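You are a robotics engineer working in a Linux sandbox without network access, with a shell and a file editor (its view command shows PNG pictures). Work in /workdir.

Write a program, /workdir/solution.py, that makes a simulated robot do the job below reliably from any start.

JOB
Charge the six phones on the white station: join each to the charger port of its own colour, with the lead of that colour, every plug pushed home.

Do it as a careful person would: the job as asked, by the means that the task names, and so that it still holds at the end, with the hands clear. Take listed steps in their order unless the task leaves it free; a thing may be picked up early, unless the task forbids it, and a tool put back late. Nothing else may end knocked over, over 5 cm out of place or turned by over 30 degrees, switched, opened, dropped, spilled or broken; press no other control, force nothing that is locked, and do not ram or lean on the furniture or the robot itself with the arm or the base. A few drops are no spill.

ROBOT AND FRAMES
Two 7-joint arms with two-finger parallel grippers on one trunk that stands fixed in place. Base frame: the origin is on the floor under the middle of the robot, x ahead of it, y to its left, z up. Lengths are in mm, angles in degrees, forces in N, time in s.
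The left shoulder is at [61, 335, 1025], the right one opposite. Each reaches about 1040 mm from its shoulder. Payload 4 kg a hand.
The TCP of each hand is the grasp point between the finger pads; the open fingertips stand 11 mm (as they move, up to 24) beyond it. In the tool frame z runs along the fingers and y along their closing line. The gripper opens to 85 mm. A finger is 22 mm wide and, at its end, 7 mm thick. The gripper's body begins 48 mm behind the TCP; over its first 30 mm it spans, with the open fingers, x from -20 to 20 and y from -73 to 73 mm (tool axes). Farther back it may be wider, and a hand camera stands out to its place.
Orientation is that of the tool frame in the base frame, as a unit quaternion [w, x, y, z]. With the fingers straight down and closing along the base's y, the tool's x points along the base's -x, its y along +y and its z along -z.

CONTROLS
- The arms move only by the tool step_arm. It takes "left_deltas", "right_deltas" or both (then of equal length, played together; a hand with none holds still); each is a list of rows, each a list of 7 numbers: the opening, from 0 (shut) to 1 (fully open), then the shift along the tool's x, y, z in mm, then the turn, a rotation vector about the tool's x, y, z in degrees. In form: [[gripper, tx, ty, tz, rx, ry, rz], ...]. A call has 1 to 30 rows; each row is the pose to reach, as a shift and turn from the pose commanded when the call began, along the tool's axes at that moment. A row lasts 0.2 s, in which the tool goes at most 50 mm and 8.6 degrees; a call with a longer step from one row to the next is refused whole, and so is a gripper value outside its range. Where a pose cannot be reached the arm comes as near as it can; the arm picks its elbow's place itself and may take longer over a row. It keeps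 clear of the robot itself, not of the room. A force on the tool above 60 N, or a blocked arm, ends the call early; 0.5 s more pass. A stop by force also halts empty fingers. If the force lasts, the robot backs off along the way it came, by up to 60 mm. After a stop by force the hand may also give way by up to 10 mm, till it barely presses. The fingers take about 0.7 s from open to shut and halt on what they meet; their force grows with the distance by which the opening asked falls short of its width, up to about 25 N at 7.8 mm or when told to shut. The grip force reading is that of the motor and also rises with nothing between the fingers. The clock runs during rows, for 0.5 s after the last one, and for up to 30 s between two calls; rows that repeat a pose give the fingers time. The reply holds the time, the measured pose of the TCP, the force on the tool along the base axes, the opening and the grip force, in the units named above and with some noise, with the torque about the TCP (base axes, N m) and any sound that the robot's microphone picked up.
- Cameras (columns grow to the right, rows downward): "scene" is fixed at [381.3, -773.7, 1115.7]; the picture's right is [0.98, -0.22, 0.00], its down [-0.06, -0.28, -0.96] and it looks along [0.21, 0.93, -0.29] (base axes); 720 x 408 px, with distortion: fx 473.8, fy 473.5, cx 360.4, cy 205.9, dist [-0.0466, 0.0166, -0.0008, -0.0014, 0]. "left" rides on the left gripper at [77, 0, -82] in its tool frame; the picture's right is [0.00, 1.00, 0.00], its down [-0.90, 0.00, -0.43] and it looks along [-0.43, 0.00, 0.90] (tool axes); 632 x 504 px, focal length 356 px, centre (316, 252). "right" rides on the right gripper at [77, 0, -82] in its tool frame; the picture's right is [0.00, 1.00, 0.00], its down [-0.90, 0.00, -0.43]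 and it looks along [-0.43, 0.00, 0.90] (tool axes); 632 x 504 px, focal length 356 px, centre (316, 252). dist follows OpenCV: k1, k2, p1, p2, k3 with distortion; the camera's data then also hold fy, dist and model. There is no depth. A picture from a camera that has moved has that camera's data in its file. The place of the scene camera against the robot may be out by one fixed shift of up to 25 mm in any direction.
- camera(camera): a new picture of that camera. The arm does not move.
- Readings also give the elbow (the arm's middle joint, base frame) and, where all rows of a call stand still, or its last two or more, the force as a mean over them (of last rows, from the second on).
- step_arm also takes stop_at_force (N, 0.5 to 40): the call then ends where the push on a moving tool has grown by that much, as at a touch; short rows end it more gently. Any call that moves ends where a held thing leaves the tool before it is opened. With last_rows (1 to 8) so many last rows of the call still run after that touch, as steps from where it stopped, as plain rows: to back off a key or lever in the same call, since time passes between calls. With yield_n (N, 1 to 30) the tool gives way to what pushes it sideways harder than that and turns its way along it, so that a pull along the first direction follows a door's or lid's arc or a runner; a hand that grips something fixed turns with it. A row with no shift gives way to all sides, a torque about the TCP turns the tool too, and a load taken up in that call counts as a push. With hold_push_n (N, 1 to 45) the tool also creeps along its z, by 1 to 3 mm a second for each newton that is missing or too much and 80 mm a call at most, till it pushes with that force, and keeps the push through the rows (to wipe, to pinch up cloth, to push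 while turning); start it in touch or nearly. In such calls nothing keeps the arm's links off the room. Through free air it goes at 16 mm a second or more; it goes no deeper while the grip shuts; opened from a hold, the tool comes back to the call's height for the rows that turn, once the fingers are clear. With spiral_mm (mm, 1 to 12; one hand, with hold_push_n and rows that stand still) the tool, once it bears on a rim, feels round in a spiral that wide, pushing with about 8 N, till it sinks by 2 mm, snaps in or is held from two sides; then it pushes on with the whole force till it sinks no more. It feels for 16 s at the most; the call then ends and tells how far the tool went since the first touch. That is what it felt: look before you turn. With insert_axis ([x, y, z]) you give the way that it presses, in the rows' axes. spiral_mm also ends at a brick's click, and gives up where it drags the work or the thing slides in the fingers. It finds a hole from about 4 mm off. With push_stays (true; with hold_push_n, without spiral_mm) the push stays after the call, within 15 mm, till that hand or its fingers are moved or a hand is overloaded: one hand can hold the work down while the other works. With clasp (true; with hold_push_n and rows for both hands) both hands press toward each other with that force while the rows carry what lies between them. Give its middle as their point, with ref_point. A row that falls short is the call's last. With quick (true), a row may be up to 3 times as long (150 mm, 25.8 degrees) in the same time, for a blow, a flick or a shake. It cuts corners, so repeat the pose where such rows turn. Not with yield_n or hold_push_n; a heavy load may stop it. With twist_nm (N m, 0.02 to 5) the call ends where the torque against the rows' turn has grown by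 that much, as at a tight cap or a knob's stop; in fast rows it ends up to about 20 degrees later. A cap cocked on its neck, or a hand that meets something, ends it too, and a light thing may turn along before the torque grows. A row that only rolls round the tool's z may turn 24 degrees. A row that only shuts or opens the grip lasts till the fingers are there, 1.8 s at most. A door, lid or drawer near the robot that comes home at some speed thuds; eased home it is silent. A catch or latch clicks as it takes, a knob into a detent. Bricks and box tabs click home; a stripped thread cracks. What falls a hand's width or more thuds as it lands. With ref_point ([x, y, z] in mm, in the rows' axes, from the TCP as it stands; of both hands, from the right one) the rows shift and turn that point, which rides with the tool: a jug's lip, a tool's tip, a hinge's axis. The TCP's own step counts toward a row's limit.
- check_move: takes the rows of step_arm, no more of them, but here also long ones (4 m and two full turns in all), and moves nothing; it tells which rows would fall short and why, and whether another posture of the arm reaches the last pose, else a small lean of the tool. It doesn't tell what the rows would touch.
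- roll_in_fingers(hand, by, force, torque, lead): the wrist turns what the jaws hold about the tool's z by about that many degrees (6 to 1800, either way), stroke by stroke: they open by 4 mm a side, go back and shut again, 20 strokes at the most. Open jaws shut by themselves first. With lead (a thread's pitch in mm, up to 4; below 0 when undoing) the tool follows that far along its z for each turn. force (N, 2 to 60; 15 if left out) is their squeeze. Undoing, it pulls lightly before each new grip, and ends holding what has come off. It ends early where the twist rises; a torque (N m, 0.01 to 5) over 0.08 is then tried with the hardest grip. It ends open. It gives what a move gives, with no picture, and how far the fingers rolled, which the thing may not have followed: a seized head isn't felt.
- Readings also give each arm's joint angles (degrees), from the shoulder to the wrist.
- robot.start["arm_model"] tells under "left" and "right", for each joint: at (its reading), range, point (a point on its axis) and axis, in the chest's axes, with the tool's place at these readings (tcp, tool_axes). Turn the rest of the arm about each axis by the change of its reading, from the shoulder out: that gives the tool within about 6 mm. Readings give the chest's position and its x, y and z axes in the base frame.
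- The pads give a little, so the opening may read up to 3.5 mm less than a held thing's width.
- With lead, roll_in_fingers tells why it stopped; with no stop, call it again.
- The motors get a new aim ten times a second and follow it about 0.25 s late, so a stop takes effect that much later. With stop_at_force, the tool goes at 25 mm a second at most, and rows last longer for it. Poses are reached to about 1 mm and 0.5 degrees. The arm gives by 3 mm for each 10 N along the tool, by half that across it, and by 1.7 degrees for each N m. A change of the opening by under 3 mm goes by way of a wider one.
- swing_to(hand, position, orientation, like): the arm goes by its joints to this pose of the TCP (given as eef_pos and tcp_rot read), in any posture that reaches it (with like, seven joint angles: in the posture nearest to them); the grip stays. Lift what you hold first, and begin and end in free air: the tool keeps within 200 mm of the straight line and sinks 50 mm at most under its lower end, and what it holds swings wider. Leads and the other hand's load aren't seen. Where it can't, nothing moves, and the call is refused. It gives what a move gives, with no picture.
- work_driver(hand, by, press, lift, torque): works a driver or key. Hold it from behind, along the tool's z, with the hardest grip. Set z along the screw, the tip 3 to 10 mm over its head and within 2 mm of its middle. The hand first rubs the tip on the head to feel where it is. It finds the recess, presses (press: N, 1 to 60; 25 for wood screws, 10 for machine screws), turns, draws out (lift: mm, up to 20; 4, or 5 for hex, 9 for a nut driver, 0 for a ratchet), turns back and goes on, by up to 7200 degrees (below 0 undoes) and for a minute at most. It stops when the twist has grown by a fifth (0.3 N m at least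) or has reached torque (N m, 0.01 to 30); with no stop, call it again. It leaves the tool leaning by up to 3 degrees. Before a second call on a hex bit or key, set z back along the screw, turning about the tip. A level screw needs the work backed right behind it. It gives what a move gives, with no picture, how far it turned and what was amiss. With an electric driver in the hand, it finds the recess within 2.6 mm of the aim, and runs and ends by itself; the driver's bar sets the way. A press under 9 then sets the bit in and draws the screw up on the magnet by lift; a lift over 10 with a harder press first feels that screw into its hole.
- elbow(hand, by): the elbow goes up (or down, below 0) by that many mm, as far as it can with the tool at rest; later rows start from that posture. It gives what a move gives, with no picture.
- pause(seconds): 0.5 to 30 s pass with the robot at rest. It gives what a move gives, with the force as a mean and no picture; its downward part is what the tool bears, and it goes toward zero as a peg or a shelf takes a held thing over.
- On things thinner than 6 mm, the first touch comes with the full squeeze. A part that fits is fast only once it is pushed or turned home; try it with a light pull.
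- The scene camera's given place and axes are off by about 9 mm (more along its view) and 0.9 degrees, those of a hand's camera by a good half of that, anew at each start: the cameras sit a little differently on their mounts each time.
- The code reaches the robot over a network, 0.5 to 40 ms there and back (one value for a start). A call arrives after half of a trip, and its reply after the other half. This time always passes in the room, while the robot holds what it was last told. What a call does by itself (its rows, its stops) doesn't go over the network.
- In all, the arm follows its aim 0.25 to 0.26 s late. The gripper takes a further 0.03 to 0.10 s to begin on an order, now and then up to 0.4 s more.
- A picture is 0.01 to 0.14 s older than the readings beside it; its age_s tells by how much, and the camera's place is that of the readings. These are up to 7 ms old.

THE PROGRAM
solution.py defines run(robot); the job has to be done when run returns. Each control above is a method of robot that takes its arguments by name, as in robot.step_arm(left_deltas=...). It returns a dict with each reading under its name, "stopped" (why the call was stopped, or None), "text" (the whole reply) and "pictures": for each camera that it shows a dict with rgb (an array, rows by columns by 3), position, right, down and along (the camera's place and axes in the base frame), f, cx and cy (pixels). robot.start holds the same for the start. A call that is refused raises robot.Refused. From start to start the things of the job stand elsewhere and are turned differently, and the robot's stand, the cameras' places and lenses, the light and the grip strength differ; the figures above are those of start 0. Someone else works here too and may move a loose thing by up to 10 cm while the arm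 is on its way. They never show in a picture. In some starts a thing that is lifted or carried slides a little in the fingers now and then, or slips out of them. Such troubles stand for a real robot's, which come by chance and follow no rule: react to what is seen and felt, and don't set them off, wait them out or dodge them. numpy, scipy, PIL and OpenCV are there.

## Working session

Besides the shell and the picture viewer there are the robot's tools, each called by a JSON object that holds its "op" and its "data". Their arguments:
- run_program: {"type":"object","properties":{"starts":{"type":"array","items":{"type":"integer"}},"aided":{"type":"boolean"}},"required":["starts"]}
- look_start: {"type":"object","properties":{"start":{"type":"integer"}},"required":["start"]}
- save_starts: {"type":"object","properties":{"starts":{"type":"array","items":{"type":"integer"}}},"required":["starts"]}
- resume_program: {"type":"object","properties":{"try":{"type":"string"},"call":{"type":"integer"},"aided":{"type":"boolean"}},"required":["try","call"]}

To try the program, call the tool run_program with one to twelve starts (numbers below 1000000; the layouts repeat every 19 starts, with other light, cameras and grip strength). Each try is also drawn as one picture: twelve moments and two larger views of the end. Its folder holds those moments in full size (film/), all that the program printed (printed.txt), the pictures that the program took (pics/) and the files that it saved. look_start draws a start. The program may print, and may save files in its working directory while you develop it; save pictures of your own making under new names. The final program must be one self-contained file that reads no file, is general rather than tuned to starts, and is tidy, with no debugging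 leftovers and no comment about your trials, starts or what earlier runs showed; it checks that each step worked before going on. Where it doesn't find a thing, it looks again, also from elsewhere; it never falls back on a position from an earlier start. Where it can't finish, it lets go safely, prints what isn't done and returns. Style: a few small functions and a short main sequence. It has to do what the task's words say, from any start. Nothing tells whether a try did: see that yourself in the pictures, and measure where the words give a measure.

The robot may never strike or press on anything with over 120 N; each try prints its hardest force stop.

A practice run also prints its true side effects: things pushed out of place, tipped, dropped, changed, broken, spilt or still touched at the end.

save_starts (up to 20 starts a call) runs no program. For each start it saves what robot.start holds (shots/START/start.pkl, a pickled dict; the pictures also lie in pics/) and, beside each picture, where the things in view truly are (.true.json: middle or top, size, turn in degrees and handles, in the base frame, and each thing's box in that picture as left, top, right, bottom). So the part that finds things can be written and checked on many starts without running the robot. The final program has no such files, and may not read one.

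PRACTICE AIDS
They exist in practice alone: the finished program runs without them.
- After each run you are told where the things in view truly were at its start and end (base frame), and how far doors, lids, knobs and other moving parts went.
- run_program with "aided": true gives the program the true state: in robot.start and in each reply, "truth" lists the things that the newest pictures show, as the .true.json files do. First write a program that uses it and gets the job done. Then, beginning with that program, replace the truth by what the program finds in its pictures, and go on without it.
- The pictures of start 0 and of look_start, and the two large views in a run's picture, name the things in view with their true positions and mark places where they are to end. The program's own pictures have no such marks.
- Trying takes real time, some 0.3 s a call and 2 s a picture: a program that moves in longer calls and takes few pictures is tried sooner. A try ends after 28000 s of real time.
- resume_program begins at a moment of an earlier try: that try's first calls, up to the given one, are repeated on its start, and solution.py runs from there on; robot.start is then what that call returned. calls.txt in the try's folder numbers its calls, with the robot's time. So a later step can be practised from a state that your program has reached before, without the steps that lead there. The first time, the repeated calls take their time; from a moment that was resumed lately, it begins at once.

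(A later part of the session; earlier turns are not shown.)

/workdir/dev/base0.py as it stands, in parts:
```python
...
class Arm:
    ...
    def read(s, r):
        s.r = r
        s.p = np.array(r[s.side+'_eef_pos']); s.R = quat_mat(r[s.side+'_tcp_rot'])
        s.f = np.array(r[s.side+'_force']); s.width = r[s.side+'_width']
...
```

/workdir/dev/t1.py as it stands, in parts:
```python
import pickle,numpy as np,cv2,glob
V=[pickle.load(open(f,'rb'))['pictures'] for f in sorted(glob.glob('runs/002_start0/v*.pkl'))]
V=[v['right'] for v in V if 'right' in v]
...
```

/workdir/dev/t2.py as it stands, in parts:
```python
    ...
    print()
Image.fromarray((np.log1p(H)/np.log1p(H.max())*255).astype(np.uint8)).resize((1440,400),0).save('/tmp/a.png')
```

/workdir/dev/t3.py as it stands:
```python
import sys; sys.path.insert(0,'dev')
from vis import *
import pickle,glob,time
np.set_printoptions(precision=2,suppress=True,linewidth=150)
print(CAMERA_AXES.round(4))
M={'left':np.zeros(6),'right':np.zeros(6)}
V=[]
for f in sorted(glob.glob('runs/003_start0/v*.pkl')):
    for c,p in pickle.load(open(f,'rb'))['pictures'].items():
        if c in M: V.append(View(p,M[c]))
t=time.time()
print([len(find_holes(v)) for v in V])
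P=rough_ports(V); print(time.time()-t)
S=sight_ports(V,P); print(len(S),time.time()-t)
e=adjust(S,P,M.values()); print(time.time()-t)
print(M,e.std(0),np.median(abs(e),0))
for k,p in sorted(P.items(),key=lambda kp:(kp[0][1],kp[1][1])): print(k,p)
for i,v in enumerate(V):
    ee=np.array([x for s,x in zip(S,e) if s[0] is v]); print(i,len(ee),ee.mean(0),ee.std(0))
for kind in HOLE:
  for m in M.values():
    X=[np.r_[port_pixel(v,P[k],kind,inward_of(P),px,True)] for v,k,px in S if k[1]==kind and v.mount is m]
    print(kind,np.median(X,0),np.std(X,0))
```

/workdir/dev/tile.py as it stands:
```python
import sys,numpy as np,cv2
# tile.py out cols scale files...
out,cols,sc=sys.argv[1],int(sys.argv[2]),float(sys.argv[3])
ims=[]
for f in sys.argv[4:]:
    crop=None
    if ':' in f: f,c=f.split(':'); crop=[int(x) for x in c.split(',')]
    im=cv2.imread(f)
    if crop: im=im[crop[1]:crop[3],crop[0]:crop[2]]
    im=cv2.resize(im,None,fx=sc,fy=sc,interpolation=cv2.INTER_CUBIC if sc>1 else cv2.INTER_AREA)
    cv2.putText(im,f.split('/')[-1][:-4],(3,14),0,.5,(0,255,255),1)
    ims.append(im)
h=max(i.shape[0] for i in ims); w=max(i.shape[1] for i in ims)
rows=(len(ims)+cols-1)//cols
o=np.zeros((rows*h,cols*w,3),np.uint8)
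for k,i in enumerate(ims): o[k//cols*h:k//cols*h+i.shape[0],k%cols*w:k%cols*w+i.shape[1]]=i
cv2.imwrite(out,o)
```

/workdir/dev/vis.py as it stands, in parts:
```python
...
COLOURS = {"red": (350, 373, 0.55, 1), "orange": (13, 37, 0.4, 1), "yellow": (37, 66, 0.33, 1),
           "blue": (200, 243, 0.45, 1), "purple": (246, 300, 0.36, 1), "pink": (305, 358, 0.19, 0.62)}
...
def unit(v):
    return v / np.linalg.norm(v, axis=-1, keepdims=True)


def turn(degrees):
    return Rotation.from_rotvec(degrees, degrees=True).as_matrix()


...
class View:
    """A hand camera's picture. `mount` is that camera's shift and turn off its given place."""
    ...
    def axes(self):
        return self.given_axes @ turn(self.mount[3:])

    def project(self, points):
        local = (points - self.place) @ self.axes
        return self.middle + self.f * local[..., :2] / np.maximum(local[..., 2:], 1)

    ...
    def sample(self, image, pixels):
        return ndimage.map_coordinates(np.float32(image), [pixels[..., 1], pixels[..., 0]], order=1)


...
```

```bash
cd /workdir; cat >> dev/vis.py <<'E'


BODY = {"large": np.array([22.0, 16.0, 8.0]), "small": np.array([20.0, 12.0, 6.5])}
SHELL = {"large": np.array([12.0, 12.0, 4.5]), "small": np.array([7.5, 8.3, 2.5])}
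ROUNDING = [1.5]
CORNERS = np.array(list(itertools.product((-1, 1), repeat=3)))


def outline(view, kind, place, axes):
    """Points on the straight edges that bound a plug's body as the view sees it, with their outward normals."""
    core = BODY[kind] / 2 - ROUNDING[0]
    eye = (view.place - place) @ axes
    points, normals, edges = [], [], []
    for along in range(3):
        for corner in CORNERS[CORNERS[:, along] > 0]:
            signs = corner * (np.arange(3) != along)
            normal = unit(np.cross(eye - signs * core, np.eye(3)[along]))
            normal *= np.sign(normal @ signs)
            if (normal * signs >= 0).all():
                for t in np.linspace(-1, 1, (13, 11, 4)[along]):
                    points.append((signs + t * np.eye(3)[along]))
                    normals.append(normal)
    return np.array(points), np.array(normals)


def tint_of(view, colour):
    """How strongly each pixel shows that colour."""
    hue = np.radians(np.mean(COLOURS[colour][:2]))
    return np.float32(view.rgb) @ np.cos(hue - np.radians([0, 120, 240])).astype(np.float32)


def edge_hits(view, colour, kind, place, axes, reach):
    signs, normals = outline(view, kind, place, axes)
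    points = place + (signs * (BODY[kind] / 2 - ROUNDING[0]) + ROUNDING[0] * normals) @ axes.T
    pixels = view.project(points)
    outward = view.project(points + normals @ axes.T) - pixels
    span = max(3.0, reach * np.linalg.norm(outward, axis=1).mean())
    outward, steps = unit(outward), np.arange(-span, span, 0.25)
    lines = pixels[:, None] + steps[:, None] * outward[:, None]
    drop = -ndimage.gaussian_filter1d(view.sample(tint_of(view, colour), lines), 4, order=1, mode="nearest") * 4
    drop *= view.sample(view.masks[colour], lines - 2.5 * outward[:, None]) > 0.5
    best = drop.argmax(1)
    good = (drop.max(1) > 4) & (best > 0) & (best < len(steps) - 1)
    return signs[good], normals[good], (pixels + steps[best, None] * outward)[good], outward[good]
E
cat > dev/t4.py <<'E'
exec(open('dev/t3.py').read().split("print(M,e.std")[0])
V=V[:8]
for f in sorted(glob.glob('runs/002_start0/v*.pkl')):
    for c,p in pickle.load(open(f,'rb'))['pictures'].items():
        if c in M: V.append(View(p,M[c]))
pickle.dump((M,P),open('dev/cal0.pkl','wb'))
res={}
for colour,kind,p in (('purple','large',[613,-232,772]),('red','large',[614,-19,772]),('purple','small',[653,-234,771]),('red','small',[654,-21,771]),('yellow','large',[541,-232,772]),('yellow','small',[581,-234,772])):
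    p=np.array(p,float); A=turn([0,0,90])
    vs=[v for v in V if (abs(v.project(p)-[316,180])<[270,160]).all() and np.linalg.norm(v.place-p)<330]
    for reach in (3,1.5,1,1):
        H=[(v,edge_hits(v,colour,kind,p,A,reach)) for v in vs]
        def mis(x):
            return np.concatenate([((v.project(p+x[:3]+(s*(x[6:9]/2-x[9])+x[9]*n)@(A@turn(x[3:6])).T)-px)*o).sum(1) for v,(s,n,px,o) in H])
        r=least_squares(mis,np.r_[np.zeros(6),BODY[kind],ROUNDING],loss='cauchy',f_scale=.5); x=r.x
        p=p+x[:3];A=A@turn(x[3:6]);BODY[kind]=x[6:9];ROUNDING[0]=x[9]
    print(colour,kind,len(vs),len(r.fun),p,Rotation.from_matrix(A).as_euler('ZYX',degrees=True),x[6:],np.median(abs(r.fun)))
    res[colour,kind]=p,A
ims=[]
for kind in ('large','small'):
  for v in (V[14],V[3]):
    p,A=res['purple',kind]; c=v.project(p+A@[8,0,0]).astype(int); k=6
    im=cv2.resize(cv2.getRectSubPix(v.rgb,(121,101),tuple(map(float,c))),None,fx=k,fy=k,interpolation=cv2.INTER_CUBIC)
    pts=(v.project(p+(CORNERS*SHELL[kind]/2+[(BODY[kind][0]+SHELL[kind][0])/2,0,0])@A.T)-c+[60.5,50.5])*k
    for i,j in itertools.combinations(range(8),2):
        if abs(CORNERS[i]-CORNERS[j]).sum()==2: cv2.line(im,tuple(pts[i].astype(int)),tuple(pts[j].astype(int)),(0,255,0))
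    ims.append(im)
cv2.imwrite('/tmp/a.png',np.vstack([np.hstack(ims[:2]),np.hstack(ims[2:])])[...,::-1])
E
python3 dev/t4.py | tail -6
```

```text
purple large 11 573 [ 612.78 -231.37  772.33] [90.01 -0.21  1.02] [25.46 15.6   7.82  1.65] 0.24710891013019232
red large 6 321 [613.86 -18.61 773.  ] [90.09 -1.27 -1.13] [25.07 15.66  7.32  1.61] 0.3502266247947297
purple small 11 569 [ 652.91 -233.53  771.99] [89.82  0.15  0.13] [21.29 11.67  6.54  1.36] 0.24444968929663147
red small 9 468 [653.94 -20.73 772.23] [89.96 -0.45  2.22] [20.69 11.25  6.46  0.64] 0.2577746675199245
yellow large 1 54 [ 552.36 -326.06  577.62] [90.41 -2.44 -3.49] [43.73 26.5   7.59  4.55] 0.06496419267399489
yellow small 8 430 [ 580.71 -232.97  773.67] [90.36  1.28  0.5 ] [21.44 12.51  6.55  4.34] 0.21689084396700942
```

View /tmp/a.png

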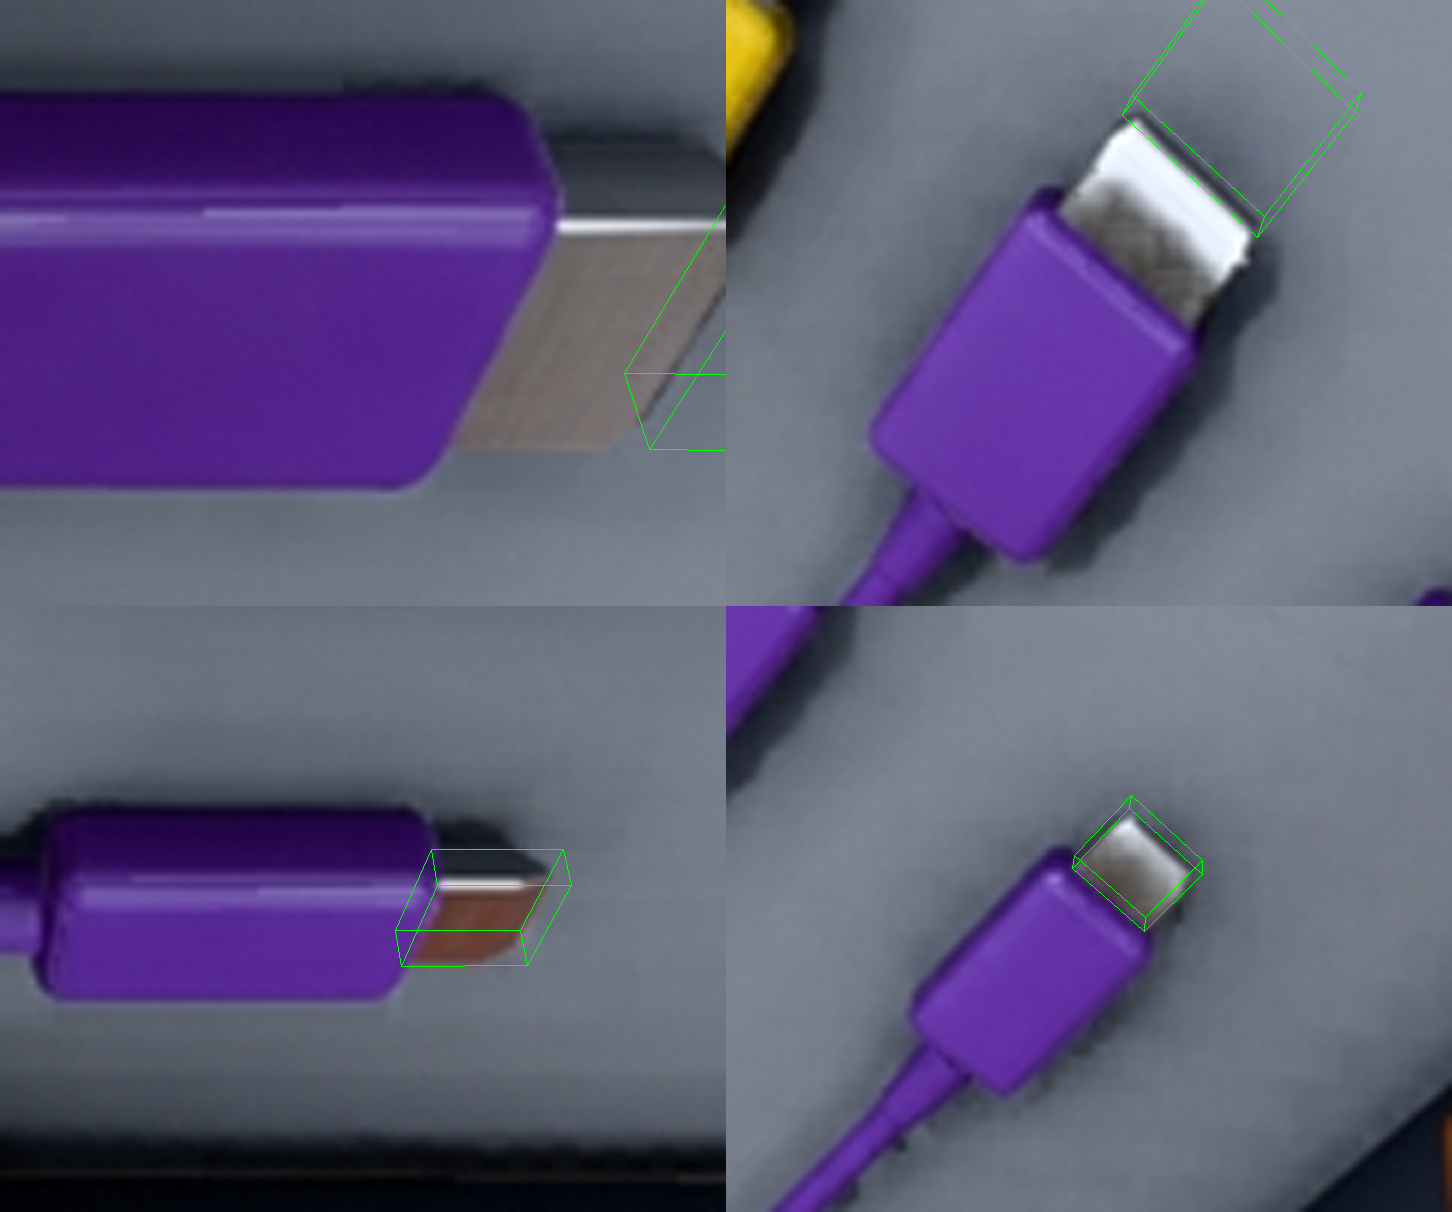

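```bash
cd /workdir; cat > dev/base1.py <<'E'
import numpy as np, pickle, time
from scipy.spatial.transform import Rotation as Rot
np.set_printoptions(precision=2,suppress=True,linewidth=200)
DOWN = np.diag([-1.0, 1.0, -1.0])
def tool_rot(yaw=0.0, pitch=0.0):
    return Rot.from_euler('ZY', [yaw, -pitch], degrees=True).as_matrix() @ DOWN
def quat_mat(q):
    return Rot.from_quat([q[1], q[2], q[3], q[0]]).as_matrix()
def mat_quat(R):
    x,y,z,w = Rot.from_matrix(R).as_quat(); return [float(v) for v in (w,x,y,z)]
N=[0]
KNOWN=set()
class Arm:
    def __init__(s, robot, side):
        s.robot, s.side = robot, side
        s.read(robot.start if 't' in robot.start else robot.pause(seconds=.5))
        s.g = min(1,s.width/85) if s.r[side+'_gripper_force']<5 else 0
    def read(s, r):
        s.r = r
        s.p = np.array(r[s.side+'_eef_pos']); s.R = quat_mat(r[s.side+'_tcp_rot'])
        s.f = np.array(r.get(s.side+'_mean force',r[s.side+'_force'])); s.width = r[s.side+'_width']
    def rel(s, d, rv=(0,0,0), g=None, step=30, turn=8, hold=2, **kw):
        if g is not None: s.g = g
        p0=s.p
        dd=np.array(d,float); d = s.R.T @ dd; rv=np.array(rv,float)
        n = int(max(1, np.ceil(np.linalg.norm(d)/step), np.ceil(np.linalg.norm(rv)/turn)))
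        n=min(n,30-hold)
        rows = [[s.g, *(d*k/n), *(rv*k/n)] for k in list(range(1, n+1))+[n]*hold]
        r = s.robot.step_arm(**{s.side+'_deltas': [[float(x) for x in r] for r in rows]}, **kw)
        s.read(r)
        extra=[l for l in r['text'].split('\n') if not l.startswith(('t:','left','right','chest'))]
        print(s.side[0], r['t'], s.p, 'err',s.p-p0-dd, 'F',s.f, 'T',r[s.side+'_wrist_torque'], s.width, r[s.side+'_gripper_force'], r['stopped'] or '', extra or '')
        return r
    def move(s, p=None, R=None, **kw):
        p = s.p if p is None else np.array(p, float); R = s.R if R is None else R
        return s.rel(p-s.p, Rot.from_matrix(s.R.T @ R).as_rotvec(degrees=True), **kw)
    def look(s, cam=None, show=None):
        r = s.robot.camera(camera=cam or s.side)
        N[0]+=1
        r['p'],r['R']=s.p,s.R
        pickle.dump(r, open(f'v{N[0]:03d}.pkl','wb'))
        pic=r['pictures'][cam or s.side]
        print('look',N[0], s.R.T@(pic['position']-s.p),[(t['name'],t['centre'],t['yaw'],t.get('tilt')) for t in r.get('truth',[]) if show and show in t['name'] and 'plug' in t['name']])
        return r
def flip(a):
    q=np.array(a.r[a.side+'_joint angles']); q2=q.copy()
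    q2[4]-=180*np.sign(q[4]); q2[5]*=-1; q2[6]-=180*np.sign(q[6])
    a.read(a.robot.swing_to(hand=a.side,position=a.p.tolist(),orientation=mat_quat(a.R),like=q2.tolist()))
E
cat dev/base1.py > solution.py; cat >> solution.py <<'E'
def run(robot):
    a = Arm(robot,'right'); b=Arm(robot,'left')
    flip(a)
    P=15; s,c=np.sin(np.radians(P)),np.cos(np.radians(P))
    low=24*c+11*s; front=24*s+11*c
    back=front-11
    R=tool_rot(90,P)
    g=np.array([612.8,-231.4-back,768+low])
    a.move(g+[0,0,30],R,g=28/85); a.move(g+[0,0,15],R); a.look(show='purple')
    a.move(g+[0,0,3],R)
    for i in range(8):
        a.rel([0,0,-.7])
        if a.f[2]>3: break
    a.rel([0,0,1.2+0.3*a.f[2]])
    a.rel([0,0,0],g=0); a.look(show='purple')
    off=np.array([-231.4-a.p[1],0,772-a.p[2]]); print('off',off)
    a.rel([0,0,40]); a.look(show='purple')
    port=np.array([687.2,-262.9,788.6]); R=tool_rot(-.35,P)
    t=port-off-[23,0,0]
    a.move(t+[-20,0,20],R); a.move(t+[-15,0,0],R); a.move(t+[-15,0,0],R); a.look(show='purple'); a.look('scene')
    a.move(t+[-2,0,0],R); a.move(t+[-1,0,0],R); a.look(show='purple')
    for i in range(20):
        a.rel([1,0,0])
        if a.f[0]<-22: break
    a.look(show='purple')
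    for i in range(8):
        a.rel([-.7,0,0])
        if a.f[0]>2: break
    a.rel([0,0,0],g=28/85); a.look(show='purple')
    a.rel([0,0,50]); a.look(show='purple')
    a.move([570,-263,900]); a.look(show='purple')
E
```

```text
(no output)
```

{"op": "run_program", "data": {"starts": [0], "aided": true}}

```text
start 0: the program ran to its end; ended at 78 s after 61 calls; force stops 0; side effects: none; picture: runs/004_start0/film.png
truly, at the start (base frame, mm): red lead middle [633.0, -112.0, 770.0]; large red plug middle [614.0, -18.0, 772.0], turned 0.0 degrees; small red plug middle [654.0, -22.0, 771.0], turned 0.0 degrees; yellow lead middle [561.0, -325.0, 770.0]; large yellow plug middle [541.0, -231.0, 772.0], turned 0.0 degrees; small yellow plug middle [581.0, -235.0, 771.0], turned 0.0 degrees; blue lead middle [634.0, 100.0, 770.0]; large blue plug middle [615.0, 195.0, 772.0], turned 0.0 degrees; small blue plug middle [655.0, 191.0, 771.0], turned 0.0 degrees; pink lead middle [562.0, 101.0, 770.0]; large pink plug middle [543.0, 195.0, 772.0], turned 0.0 degrees; small pink plug middle [583.0, 191.0, 771.0], turned 0.0 degrees; purple lead middle [633.0, -325.0, 770.0]; large purple plug middle [613.0, -231.0, 772.0], turned 0.0 degrees; small purple plug middle [653.0, -235.0, 771.0], turned 0.0 degrees; orange lead middle [562.0, -112.0, 770.0]
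truly, at the end (base frame, mm): red lead middle [633.0, -112.0, 770.0]; large red plug middle [614.0, -18.0, 772.0], turned 0.0 degrees; small red plug middle [654.0, -22.0, 771.0], turned 0.0 degrees; yellow lead middle [561.0, -325.0, 770.0]; large yellow plug middle [541.0, -231.0, 772.0], turned 0.0 degrees; small yellow plug middle [581.0, -235.0, 771.0], turned 0.0 degrees; blue lead middle [634.0, 100.0, 770.0]; large blue plug middle [615.0, 195.0, 772.0], turned 0.0 degrees; small blue plug middle [655.0, 191.0, 771.0], turned 0.0 degrees; pink lead middle [562.0, 101.0, 770.0]; large pink plug middle [543.0, 195.0, 772.0], turned 0.0 degrees; small pink plug middle [583.0, 191.0, 771.0], turned 0.0 degrees; purple lead middle [585.0, -288.0, 776.0]; large purple plug middle [675.0, -263.0, 788.0], turned -90.0 degrees; small purple plug middle [647.0, -234.0, 771.0], turned -35.0 degrees; orange lead middle [562.0, -112.0, 770.0]
5.4 -262.9  811.5] err [-0.3  0.   0. ] F [-12.65   0.5    0.07] T [0.02, 0.24, 0.05] 15.8 25.4  
r 58.5 [ 668.2 -262.9  811.3] err [ 1.8  0.  -0.2] F [-8.98  0.53  0.15] T [0.0, 0.23, 0.0] 15.8 24.8  ['heard: snap']
r 59.6 [ 669.3 -262.8  811.2] err [ 0.1  0.1 -0.1] F [-9.21  0.46 -0.5 ] T [0.05, 0.18, 0.01] 15.8 25.0  
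r 60.7 [ 669.4 -262.8  811.2] err [-0.9  0.   0. ] F [-10.53   0.46   0.12] T [0.01, 0.28, 0.01] 15.8 24.8  
r 61.8 [ 669.5 -262.8  811.3] err [-0.9  0.   0.1] F [-12.67   0.69   0.51] T [0.03, 0.26, 0.01] 15.8 24.8  
r 62.9 [ 669.6 -262.8  811.3] err [-0.9  0.   0. ] F [-14.97   0.32   1.16] T [0.02, 0.3, 0.01] 15.8 24.0  
r 64.0 [ 669.7 -262.8  811.3] err [-0.9  0.   0. ] F [-17.36   0.9    1.86] T [0.01, 0.34, -0.01] 15.8 24.6  
look 7 [ 77.3   -0.46 -81.86] [('large purple plug', [675.0, -263.0, 789.0], -90.0, 88), ('small purple plug', [647.0, -234.0, 771.0], -35.0, 90)]
r 65.1 [ 669.6 -262.8  811.3] err [0.6 0.  0. ] F [-15.02   0.3    1.3 ] T [0.02, 0.28, 0.0] 15.8 24.7  
r 66.2 [ 669.6 -262.8  811.3] err [0.7 0.  0. ] F [-13.54   0.39   0.78] T [0.01, 0.25, 0.06] 15.8 24.9  
r 67.3 [ 669.6 -262.8  811.2] err [ 0.7  0.  -0.1] F [-13.21   0.68   0.58] T [0.0, 0.27, -0.01] 15.8 24.8  
r 68.4 [ 669.6 -262.8  811.2] err [0.7 0.  0. ] F [-11.42   0.11   0.42] T [0.04, 0.24, 0.04] 15.8 24.6  
r 69.5 [ 669.6 -262.8  811.2] err [0.7 0.  0. ] F [-8.33  0.44 -1.76] T [0.0, 0.21, -0.01] 15.8 24.7  
r 70.6 [ 669.6 -262.8  811.2] err [0.7 0.  0. ] F [-8.59  0.45 -1.64] T [0.01, 0.24, -0.01] 15.8 25.4  
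r 71.7 [ 669.6 -262.8  811.2] err [0.7 0.  0. ] F [-6.29  1.6  -2.91] T [0.04, 0.22, 0.06] 15.8 24.8  
r 72.8 [ 669.5 -262.8  811.1] err [ 0.6  0.  -0.1] F [-4.96  1.63 -1.45] T [0.0, 0.13, 0.02] 15.8 24.6  
r 74.5 [ 669.5 -262.8  811.1] err [0. 0. 0.] F [-0.57  0.18 -0.14] T [0.0, -0.02, 0.01] 27.9 0.0  
look 8 [ 77.35  -0.4  -81.93] [('large purple plug', [675.0, -263.0, 788.0], -90.0, 89), ('small purple plug', [647.0, -234.0, 771.0], -35.0, 90)]
r 75.9 [ 670.4 -263.3  864.6] err [ 0.9 -0.5  3.5] F [-0.08 -0.02  0.59] T [-0.02, -0.01, 0.01] 27.9 0.0  
look 9 [ 77.45  -0.17 -81.63] [('large purple plug', [675.0, -263.0, 788.0], -90.0, 89), ('small purple plug', [647.0, -234.0, 771.0], -35.0, 90)]
r 77.6 [ 570.  -262.   898.4] err [ 0.   1.  -1.6] F [-0.97  0.28  0.27] T [0.0, -0.02, 0.02] 27.9 0.1  
look 10 [ 77.08  -0.34 -81.84] [('large purple plug', [675.0, -263.0, 788.0], -90.0, 89), ('small purple plug', [647.0, -234.0, 771.0], -35.0, 90)]
```

```bash
cd /workdir; head -42 runs/004_start0/printed.txt | cut -c1-170; cd runs/004_start0/pics; python3 /workdir/dev/tile.py /tmp/a.png 3 0.9 $(ls 0*.png | grep -v 000_ | sed -n '1p;2p;4p;5p;7p;10p')
```

```text
r 19.5 [ 610.3 -238.1  823. ] err [-2.5  -0.86 -1.03] F [ 0.31  0.11 -0.24] T [0.04, -0.03, 0.02] 27.8 0.0  
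r 20.6 [ 613.2 -236.5  808.8] err [ 0.4   0.74 -0.23] F [-0.11  0.12 -0.21] T [0.01, 0.01, -0.01] 27.8 0.0  
look 1 [ 76.92   0.06 -81.72] [('large purple plug', [613.0, -231.0, 772.0], 0.0, 90), ('small purple plug', [653.0, -235.0, 771.0], 0.0, 90)]
r 21.7 [ 613.3 -237.6  796.7] err [ 0.5  -0.36 -0.33] F [ 0.18 -0.05 -0.49] T [0.01, -0.02, 0.03] 27.8 0.1  
r 22.8 [ 613.3 -237.6  796.7] err [0.  0.  0.7] F [-0.01  0.22 -0.29] T [-0.01, 0.03, -0.01] 27.8 0.1  
r 23.9 [ 613.6 -237.6  795.7] err [ 0.3  0.  -0.3] F [-0.04  0.01 -0.2 ] T [0.0, -0.02, -0.04] 27.8 0.0  
r 25.0 [ 613.6 -237.6  795.8] err [0.  0.  0.8] F [-0.29 -0.17  0.09] T [0.0, 0.02, -0.01] 27.8 0.0  
r 26.1 [ 613.5 -236.4  794.8] err [-0.1  1.2 -0.3] F [ 0.35 -0.05 -0.24] T [-0.03, 0.03, 0.0] 27.8 0.0  
r 27.2 [ 614.8 -236.9  794.7] err [ 1.3 -0.5  0.6] F [-0.11 -0.05 -0.18] T [-0.03, -0.04, -0.03] 27.8 0.0  
r 28.3 [ 614.7 -236.6  793.8] err [-0.1  0.3 -0.2] F [ 0.88 -0.02  0.19] T [0.02, 0.02, -0.03] 27.8 0.0  
r 29.4 [ 614.8 -236.6  793.8] err [0.1 0.  0.7] F [0.03 0.18 2.11] T [0.0, 0.05, 0.0] 27.8 0.0  
r 30.5 [ 614.3 -236.6  793.7] err [-0.5  0.   0.6] F [0.88 0.   4.21] T [-0.04, 0.05, 0.02] 27.8 0.0  
r 31.6 [ 614.2 -237.9  794.7] err [-0.1  -1.3  -1.46] F [-0.12  0.    0.29] T [-0.02, -0.01, 0.01] 27.8 0.1  
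r 32.9 [ 614.3 -237.9  794.8] err [0.1 0.  0.1] F [ 0.29 -0.01  0.29] T [0.01, -0.01, -0.02] 15.8 24.6  
look 2 [ 77.17   0.54 -81.82] [('large purple plug', [614.0, -232.0, 772.0], 1.0, 90), ('small purple plug', [653.0, -235.0, 771.0], 0.0, 90)]
off [  6.5   0.  -22.8]
r 34.2 [ 615.1 -237.   833.5] err [ 0.8  0.9 -1.3] F [-0.03  0.    0.08] T [-0.02, -0.01, 0.0] 15.8 24.6  
look 3 [ 77.53   0.34 -82.02] [('large purple plug', [615.0, -231.0, 811.0], 1.0, 90), ('small purple plug', [653.0, -235.0, 771.0], 0.0, 90)]
r 37.5 [ 636.7 -263.1  831.8] err [-1.  -0.2  0.4] F [ 0.15  0.04 -0.21] T [-0.01, 0.0, 0.06] 15.8 24.5  
r 38.6 [ 642.4 -262.4  811.5] err [-0.3  0.5  0.1] F [ 0.33  0.1  -0.45] T [-0.03, -0.02, 0.03] 15.8 24.8  
r 39.7 [ 642.8 -262.7  810.9] err [ 0.1  0.2 -0.5] F [ 0.19 -0.22 -0.1 ] T [-0.01, 0.0, -0.02] 15.8 25.0  
look 4 [ 76.93  -0.43 -81.91] [('large purple plug', [649.0, -263.0, 788.0], -90.0, 90), ('small purple plug', [646.0, -234.0, 771.0], -38.0, 90)]
look 5 [ 173.8  -513.22 -358.9 ] []
r 40.9 [ 656.4 -262.5  811.3] err [ 0.7  0.4 -0.1] F [ 0.42  0.29 -0.21] T [-0.02, 0.0, -0.04] 15.8 24.8  
r 42.0 [ 656.2 -263.6  811.3] err [-0.5 -0.7 -0.1] F [ 0.18  0.08 -0.16] T [-0.04, 0.02, -0.01] 15.8 24.6  
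look 6 [ 77.25  -0.18 -81.99] [('large purple plug', [662.0, -263.0, 789.0], -90.0, 90), ('small purple plug', [646.0, -234.0, 771.0], -38.0, 90)]
r 43.1 [ 657.9 -263.8  811.4] err [ 0.7 -0.2  0.1] F [-0.3   0.07 -0.01] T [0.02, -0.02, -0.01] 15.8 24.8  
r 44.2 [ 658.9 -263.2  811.6] err [0.  0.6 0.2] F [-0.3   0.34 -0.03] T [0.01, -0.01, -0.01] 15.8 24.9  
r 45.3 [ 659.7 -263.5  810.9] err [-0.2 -0.3 -0.7] F [-0.33 -0.17 -1.3 ] T [-0.03, 0.06, -0.01] 15.8 24.5  
r 46.4 [ 660.8 -263.7  811.4] err [ 0.1 -0.2  0.5] F [-1.93 -0.07 -2.54] T [-0.02, 0.09, 0.0] 15.8 24.9  
r 47.5 [ 661.7 -263.4  811.4] err [-0.1  0.3  0. ] F [-3.38  0.99 -2.2 ] T [0.05, 0.16, -0.04] 15.8 24.6  
r 48.6 [ 662.1 -263.2  811.5] err [-0.6  0.2  0.1] F [-4.02  0.52 -2.41] T [-0.03, 0.16, -0.01] 15.8 25.0  
r 49.7 [ 662.2 -263.2  811.5] err [-0.9  0.   0. ] F [-4.74  0.6  -2.09] T [0.01, 0.15, -0.03] 15.8 25.0  
r 50.8 [ 662.5 -263.2  811.4] err [-0.7  0.  -0.1] F [-6.19  0.76 -1.85] T [0.02, 0.14, 0.02] 15.8 24.7  
r 51.9 [ 663.4 -263.   811.2] err [-0.1  0.2 -0.2] F [-6.98  0.93 -1.41] T [-0.02, 0.21, 0.03] 15.8 24.7  
r 53.0 [ 663.8 -263.   811.2] err [-0.6  0.   0. ] F [-7.78  0.47 -1.  ] T [-0.02, 0.22, 0.04] 15.8 24.9  
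r 54.1 [ 664.3 -262.9  811.4] err [-0.5  0.1  0.2] F [-9.3   1.16  0.3 ] T [0.03, 0.17, 0.01] 15.8 24.6  
r 55.2 [ 664.5 -263.   811.5] err [-0.8 -0.1  0.1] F [-10.2    1.61  -0.56] T [0.06, 0.27, 0.06] 15.8 24.9  
r 56.3 [ 664.7 -262.9  811.5] err [-0.8  0.1  0. ] F [-11.03   0.53  -0.32] T [0.01, 0.22, 0.03] 15.8 24.9  
r 57.4 [ 665.4 -262.9  811.5] err [-0.3  0.   0. ] F [-12.65   0.5    0.07] T [0.02, 0.24, 0.05] 15.8 25.4  
r 58.5 [ 668.2 -262.9  811.3] err [ 1.8  0.  -0.2] F [-8.98  0.53  0.15] T [0.0, 0.23, 0.0] 15.8 24.8  ['heard: snap']
r 59.6 [ 669.3 -262.8  811.2] err [ 0.1  0.1 -0.1] F [-9.21  0.46 -0.5 ] T [0.05, 0.18, 0.01] 15.8 25.0  
```

View /tmp/a.png

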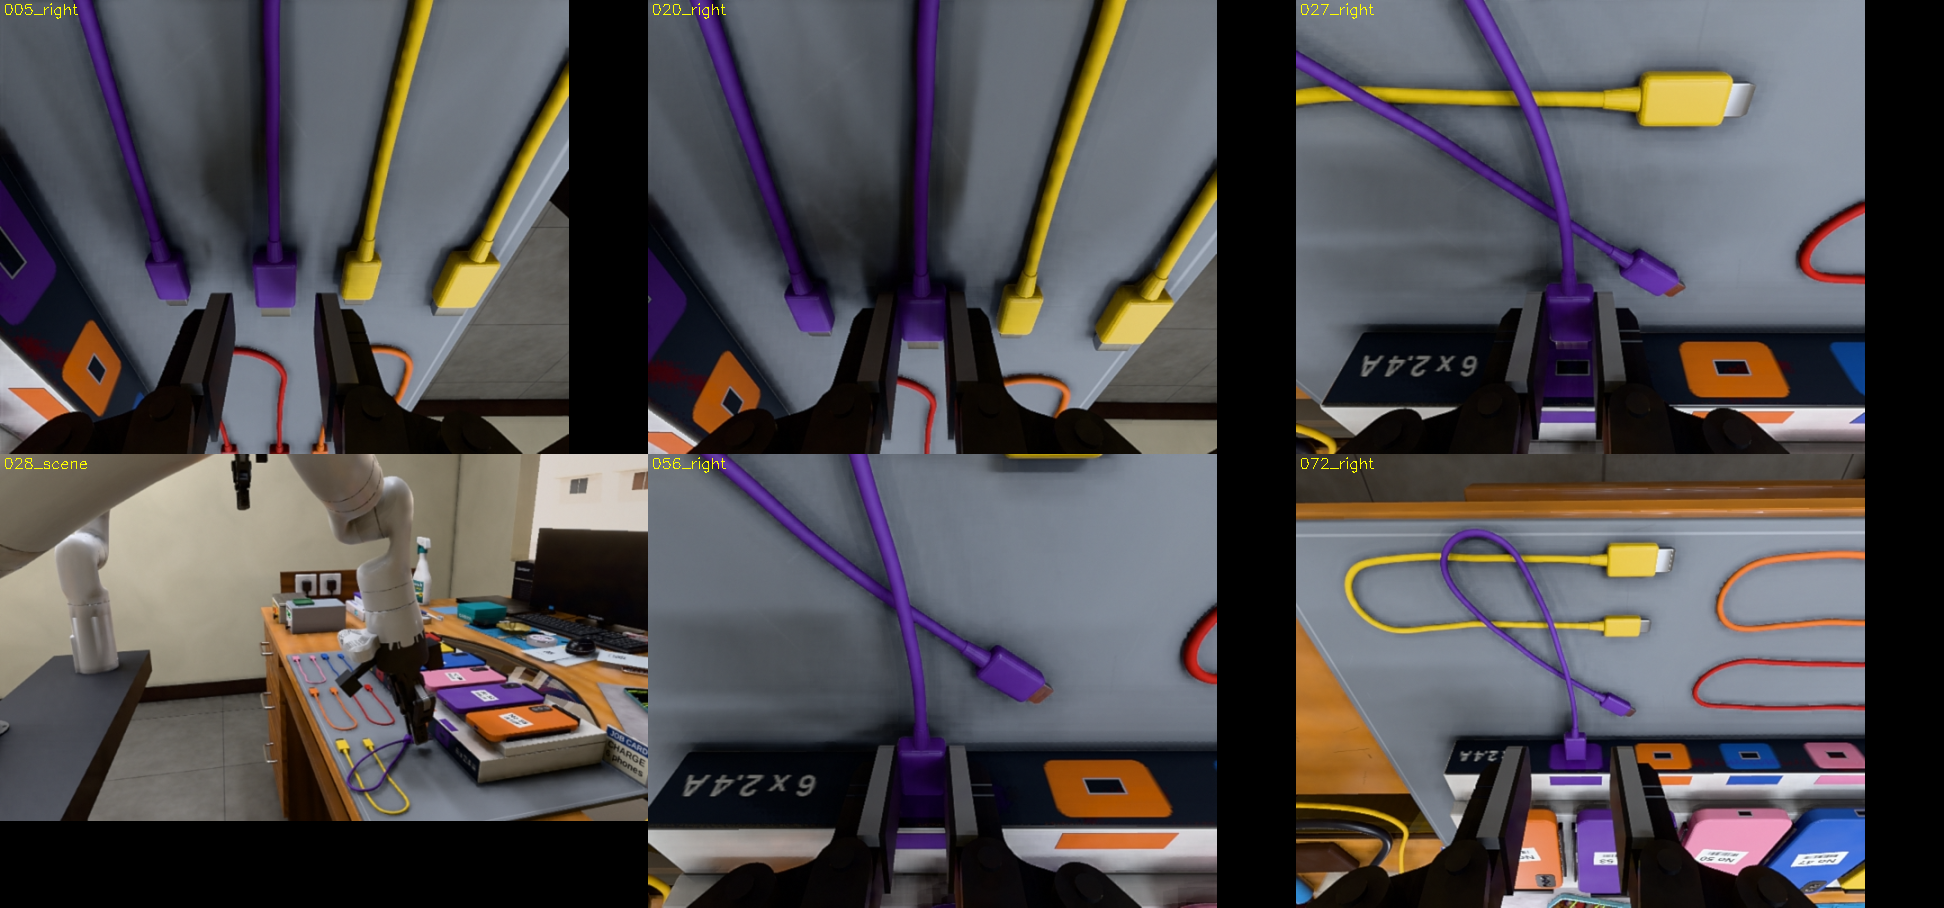

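```bash
cd /workdir; cat >> dev/base1.py <<'E'
def pick(a,p,yaw,P=15,half=13):
    s,c=np.sin(np.radians(P)),np.cos(np.radians(P))
    low=24*c+11*s; back=24*s+11*c-(half-2)
    R=tool_rot(yaw,P); d=np.array([np.cos(np.radians(yaw)),np.sin(np.radians(yaw)),0])
    g=np.array([p[0],p[1],768.6+low])-back*d
    a.move(g+[0,0,60],R,g=28/85); a.move(g+[0,0,15],R); a.move(g,R); a.rel([0,0,0],g=0)
E
cat dev/base1.py > solution.py; cat >> solution.py <<'E'
def run(robot):
    a = Arm(robot,'right'); b=Arm(robot,'left')
    flip(a)
    b.move([430,330,1100],tool_rot(20,0))
    pick(a,[541,-231],90)
    for z in (900,1000,1100,1150):
        a.move([541,-237,z]); a.look('scene','yellow')
    a.move([600,77,1150],tool_rot(0,30),step=15); a.look('scene','yellow')
    for z in (1080,1000,900,811):
        a.move([600 if z>850 else 640,77,z],tool_rot(0,15),step=15); a.look('scene','yellow')
    a.look()
E
```

```text
(no output)
```

{"op": "run_program", "data": {"starts": [0], "aided": true}}

```text
start 0: the program ran to its end; ended at 46 s after 25 calls; force stops 0; side effects: ch yellow a is still touched; picture: runs/005_start0/film.png
truly, at the start (base frame, mm): red lead middle [633.0, -112.0, 770.0]; large red plug middle [614.0, -18.0, 772.0], turned 0.0 degrees; small red plug middle [654.0, -22.0, 771.0], turned 0.0 degrees; yellow lead middle [561.0, -325.0, 770.0]; large yellow plug middle [541.0, -231.0, 772.0], turned 0.0 degrees; small yellow plug middle [581.0, -235.0, 771.0], turned 0.0 degrees; blue lead middle [634.0, 100.0, 770.0]; large blue plug middle [615.0, 195.0, 772.0], turned 0.0 degrees; small blue plug middle [655.0, 191.0, 771.0], turned 0.0 degrees; pink lead middle [562.0, 101.0, 770.0]; large pink plug middle [543.0, 195.0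, 772.0], turned 0.0 degrees; small pink plug middle [583.0, 191.0, 771.0], turned 0.0 degrees; purple lead middle [633.0, -325.0, 770.0]; large purple plug middle [613.0, -231.0, 772.0], turned 0.0 degrees; small purple plug middle [653.0, -235.0, 771.0], turned 0.0 degrees; orange lead middle [562.0, -112.0, 770.0]
truly, at the end (base frame, mm): red lead middle [633.0, -112.0, 770.0]; large red plug middle [614.0, -18.0, 772.0], turned 0.0 degrees; small red plug middle [654.0, -22.0, 771.0], turned 0.0 degrees; yellow lead middle [533.0, 110.0, 800.0]; large yellow plug middle [644.0, 78.0, 788.0], turned -90.0 degrees; small yellow plug middle [537.0, 53.0, 785.0], turned 175.0 degrees; blue lead middle [634.0, 100.0, 770.0]; large blue plug middle [615.0, 195.0, 772.0], turned 0.0 degrees; small blue plug middle [655.0, 191.0, 771.0], turned 0.0 degrees; pink lead middle [562.0, 101.0, 770.0]; large pink plug middle [543.0, 195.0, 772.0], turned 0.0 degrees; small pink plug middle [583.0, 191.0, 771.0], turned 0.0 degrees; purple lead middle [633.0, -325.0, 770.0]; large purple plug middle [613.0, -231.0, 772.0], turned 0.0 degrees; small purple plug middle [653.0, -235.0, 771.0], turned 0.0 degrees; orange lead middle [562.0, -112.0, 770.0]
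-236.9  794.8] err [ 0.2  -0.06  0.17] F [ 0.    0.32 -0.37] T [-0.02, 0.01, 0.02] 28.3 0.1  
r 25.3 [ 541.3 -236.9  794.9] err [0.1 0.  0.1] F [ 0.05 -0.23 -0.08] T [-0.01, 0.0, 0.0] 15.8 24.9  
r 27.0 [ 540.8 -236.   900.3] err [-0.2  1.   0.3] F [0.   0.11 0.41] T [-0.01, -0.03, -0.01] 15.8 24.9  
look 1 [ 461.56  159.62 -349.92] [('large yellow plug', [541.0, -230.0, 877.0], 0.0, 90), ('small yellow plug', [581.0, -233.0, 775.0], -4.0, 74)]
r 28.7 [ 542.4 -237.4 1001.3] err [ 1.4 -0.4  1.3] F [0.14 0.07 0.58] T [-0.03, 0.01, 0.02] 15.8 24.8  
look 2 [ 486.69  161.98 -252.1 ] [('large yellow plug', [542.0, -232.0, 979.0], 0.0, 90), ('small yellow plug', [582.0, -228.0, 782.0], -29.0, 48)]
r 30.4 [ 541.7 -237.  1099.5] err [ 0.7  0.  -0.5] F [ 0.04 -0.35 -0.13] T [0.0, -0.02, 0.05] 15.8 24.9  
look 3 [ 512.83  162.03 -157.44] [('large yellow plug', [542.0, -231.0, 1077.0], 0.0, 90), ('small yellow plug', [534.0, -356.0, 804.0], -171.0, 12)]
r 31.7 [ 541.6 -236.5 1150.6] err [0.6 0.5 0.6] F [-0.41 -0.08  0.44] T [0.01, 0.0, -0.01] 15.8 24.8  
look 4 [ 526.72  162.32 -108.26] [('large yellow plug', [542.0, -231.0, 1128.0], 0.0, 90), ('small yellow plug', [564.0, -273.0, 846.0], -149.0, 11)]
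r 37.0 [ 597.4   77.6 1148.1] err [-2.6  0.6 -1.9] F [-0.04 -0.01  0.07] T [0.02, -0.02, 0.0] 15.8 24.7  
look 5 [ 205.71 -850.91  -78.06] [('large yellow plug', [609.0, 78.0, 1127.0], -90.0, 104), ('small yellow plug', [542.0, 44.0, 834.0], 113.0, 9)]
r 38.9 [ 599.9   77.3 1080.4] err [-0.1  0.3  0.4] F [ 0.27 -0.14 -0.48] T [0.01, -0.03, 0.0] 15.8 24.9  
look 6 [ 202.71 -850.04  -97.86] [('large yellow plug', [606.0, 77.0, 1058.0], -90.0, 90), ('small yellow plug', [541.0, 52.0, 791.0], 131.0, 13)]
r 41.0 [600.8  75.6 999.8] err [ 0.8 -1.4 -0.2] F [-0.26 -0.01 -0.41] T [0.0, -0.01, -0.01] 15.8 24.4  
look 7 [ 183.98 -849.46 -165.81] [('large yellow plug', [606.0, 75.0, 977.0], -90.0, 90), ('small yellow plug', [537.0, 53.0, 785.0], 175.0, 38)]
r 43.4 [600.3  76.9 900.2] err [ 0.3 -0.1  0.2] F [ 0.17 -0.33 -0.67] T [0.01, -0.01, -0.01] 15.8 24.7  
look 8 [ 151.08 -853.16 -259.26] [('large yellow plug', [606.0, 77.0, 877.0], -90.0, 90), ('small yellow plug', [537.0, 53.0, 785.0], 175.0, 38)]
r 45.7 [638.4  77.5 811.2] err [-1.6  0.5  0.2] F [ 0.41 -0.05 -0.22] T [0.01, 0.0, -0.01] 15.8 24.8  
look 9 [ 168.93 -850.53 -362.53] [('large yellow plug', [644.0, 77.0, 788.0], -90.0, 90), ('small yellow plug', [537.0, 53.0, 785.0], 175.0, 38)]
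look 10 [ 76.96  -0.36 -81.91] []
```

```bash
cd /workdir; cd runs/005_start0/pics; python3 /workdir/dev/tile.py /tmp/a.png 5 1.2 $(ls 0*scene.png | grep -v 000_ | sed 's/$/:250,60,550,408/')
```

```text
(no output)
```

View /tmp/a.png

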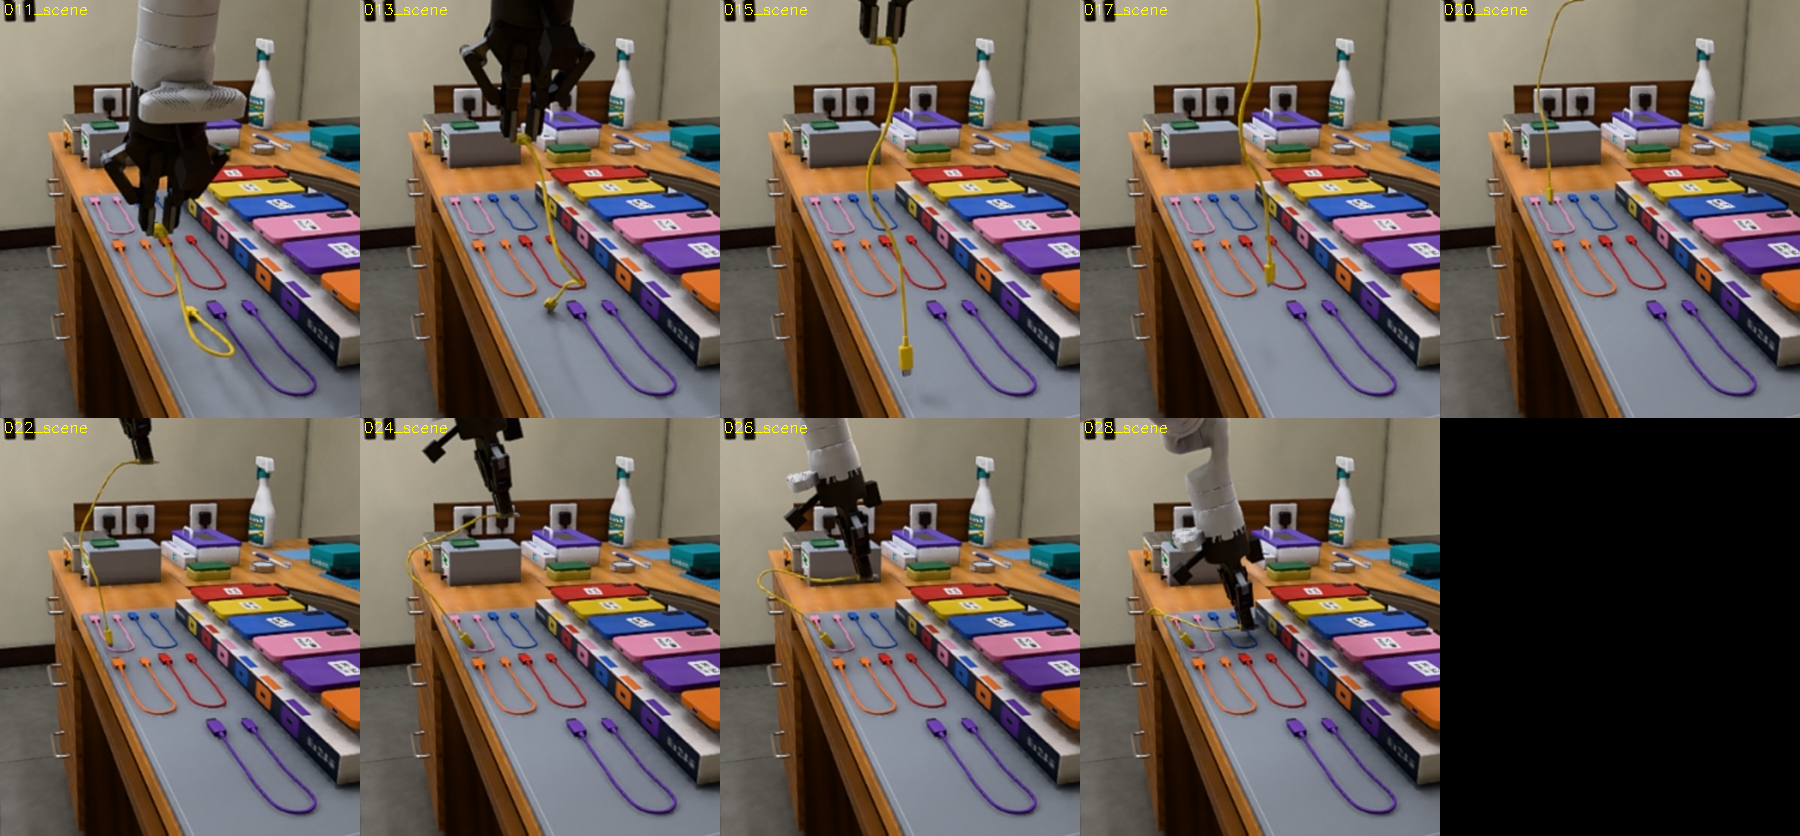

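```bash
cd /workdir; cat dev/base1.py > solution.py; cat >> solution.py <<'E'
def run(robot):
    a = Arm(robot,'right'); b=Arm(robot,'left')
    flip(a)
    print(robot.check_move(right_deltas=[[1,-100,100,200,0,0,-90],[1,-100,100,200,0,0,0]]))
    print(robot.check_move(right_deltas=[[1,-100,100,200,0,0,170],[1,-500,100,200,0,0,0]]))
    pick(a,[612.8,-231.4],90)
    off=np.array([-231.4-a.p[1],0,772-a.p[2]])
    a.rel([0,0,40])
    port=np.array([687.2,-262.9,788.6]); R=tool_rot(-.35,15)
    t=port-off-[23,0,0]+[0,0.5,2.5]
    a.move(t+[-30,0,20],R); a.move(t+[-15,0,0],R); a.move(t+[-3,0,0],R)
    ax=(R.T@[1,0,0]).tolist()
    r=a.rel([0,0,0],hold_push_n=20,spiral_mm=4,insert_axis=ax); print([k for k in r if not k.startswith(('left','right'))]); a.look(show='purple')
    a.rel([-8,0,0],step=1,stop_at_force=22,hold=0)
    a.rel([0,0,0],g=28/85); a.rel([0,0,70]); r=a.look(show='purple')
    T={t['name']:t for t in r['truth']}['small purple plug']
    yaw=T['yaw']+90; d=np.array([np.cos(np.radians(yaw)),np.sin(np.radians(yaw)),0]); c=np.array(T['centre'])+d
    pick(a,c,yaw,half=11); a.look(show='purple')
    off=np.array([(c-a.p)@d,0,771.5-a.p[2]])
    a.rel([0,0,70])
    port=np.array([710.4,-225.1,824.15]); t=port-off-[18,0,0]
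    a.move(t+[-30,0,0],R); a.look(show='purple'); a.move(t+[-10,0,0],R); a.move(t+[-3,0,0],R)
    r=a.rel([0,0,0],hold_push_n=20,spiral_mm=4,insert_axis=ax); a.look(show='purple')
    for i in range(12): a.rel([-1.5,0,0])
    a.look(show='purple')
E
```

```text
(no output)
```

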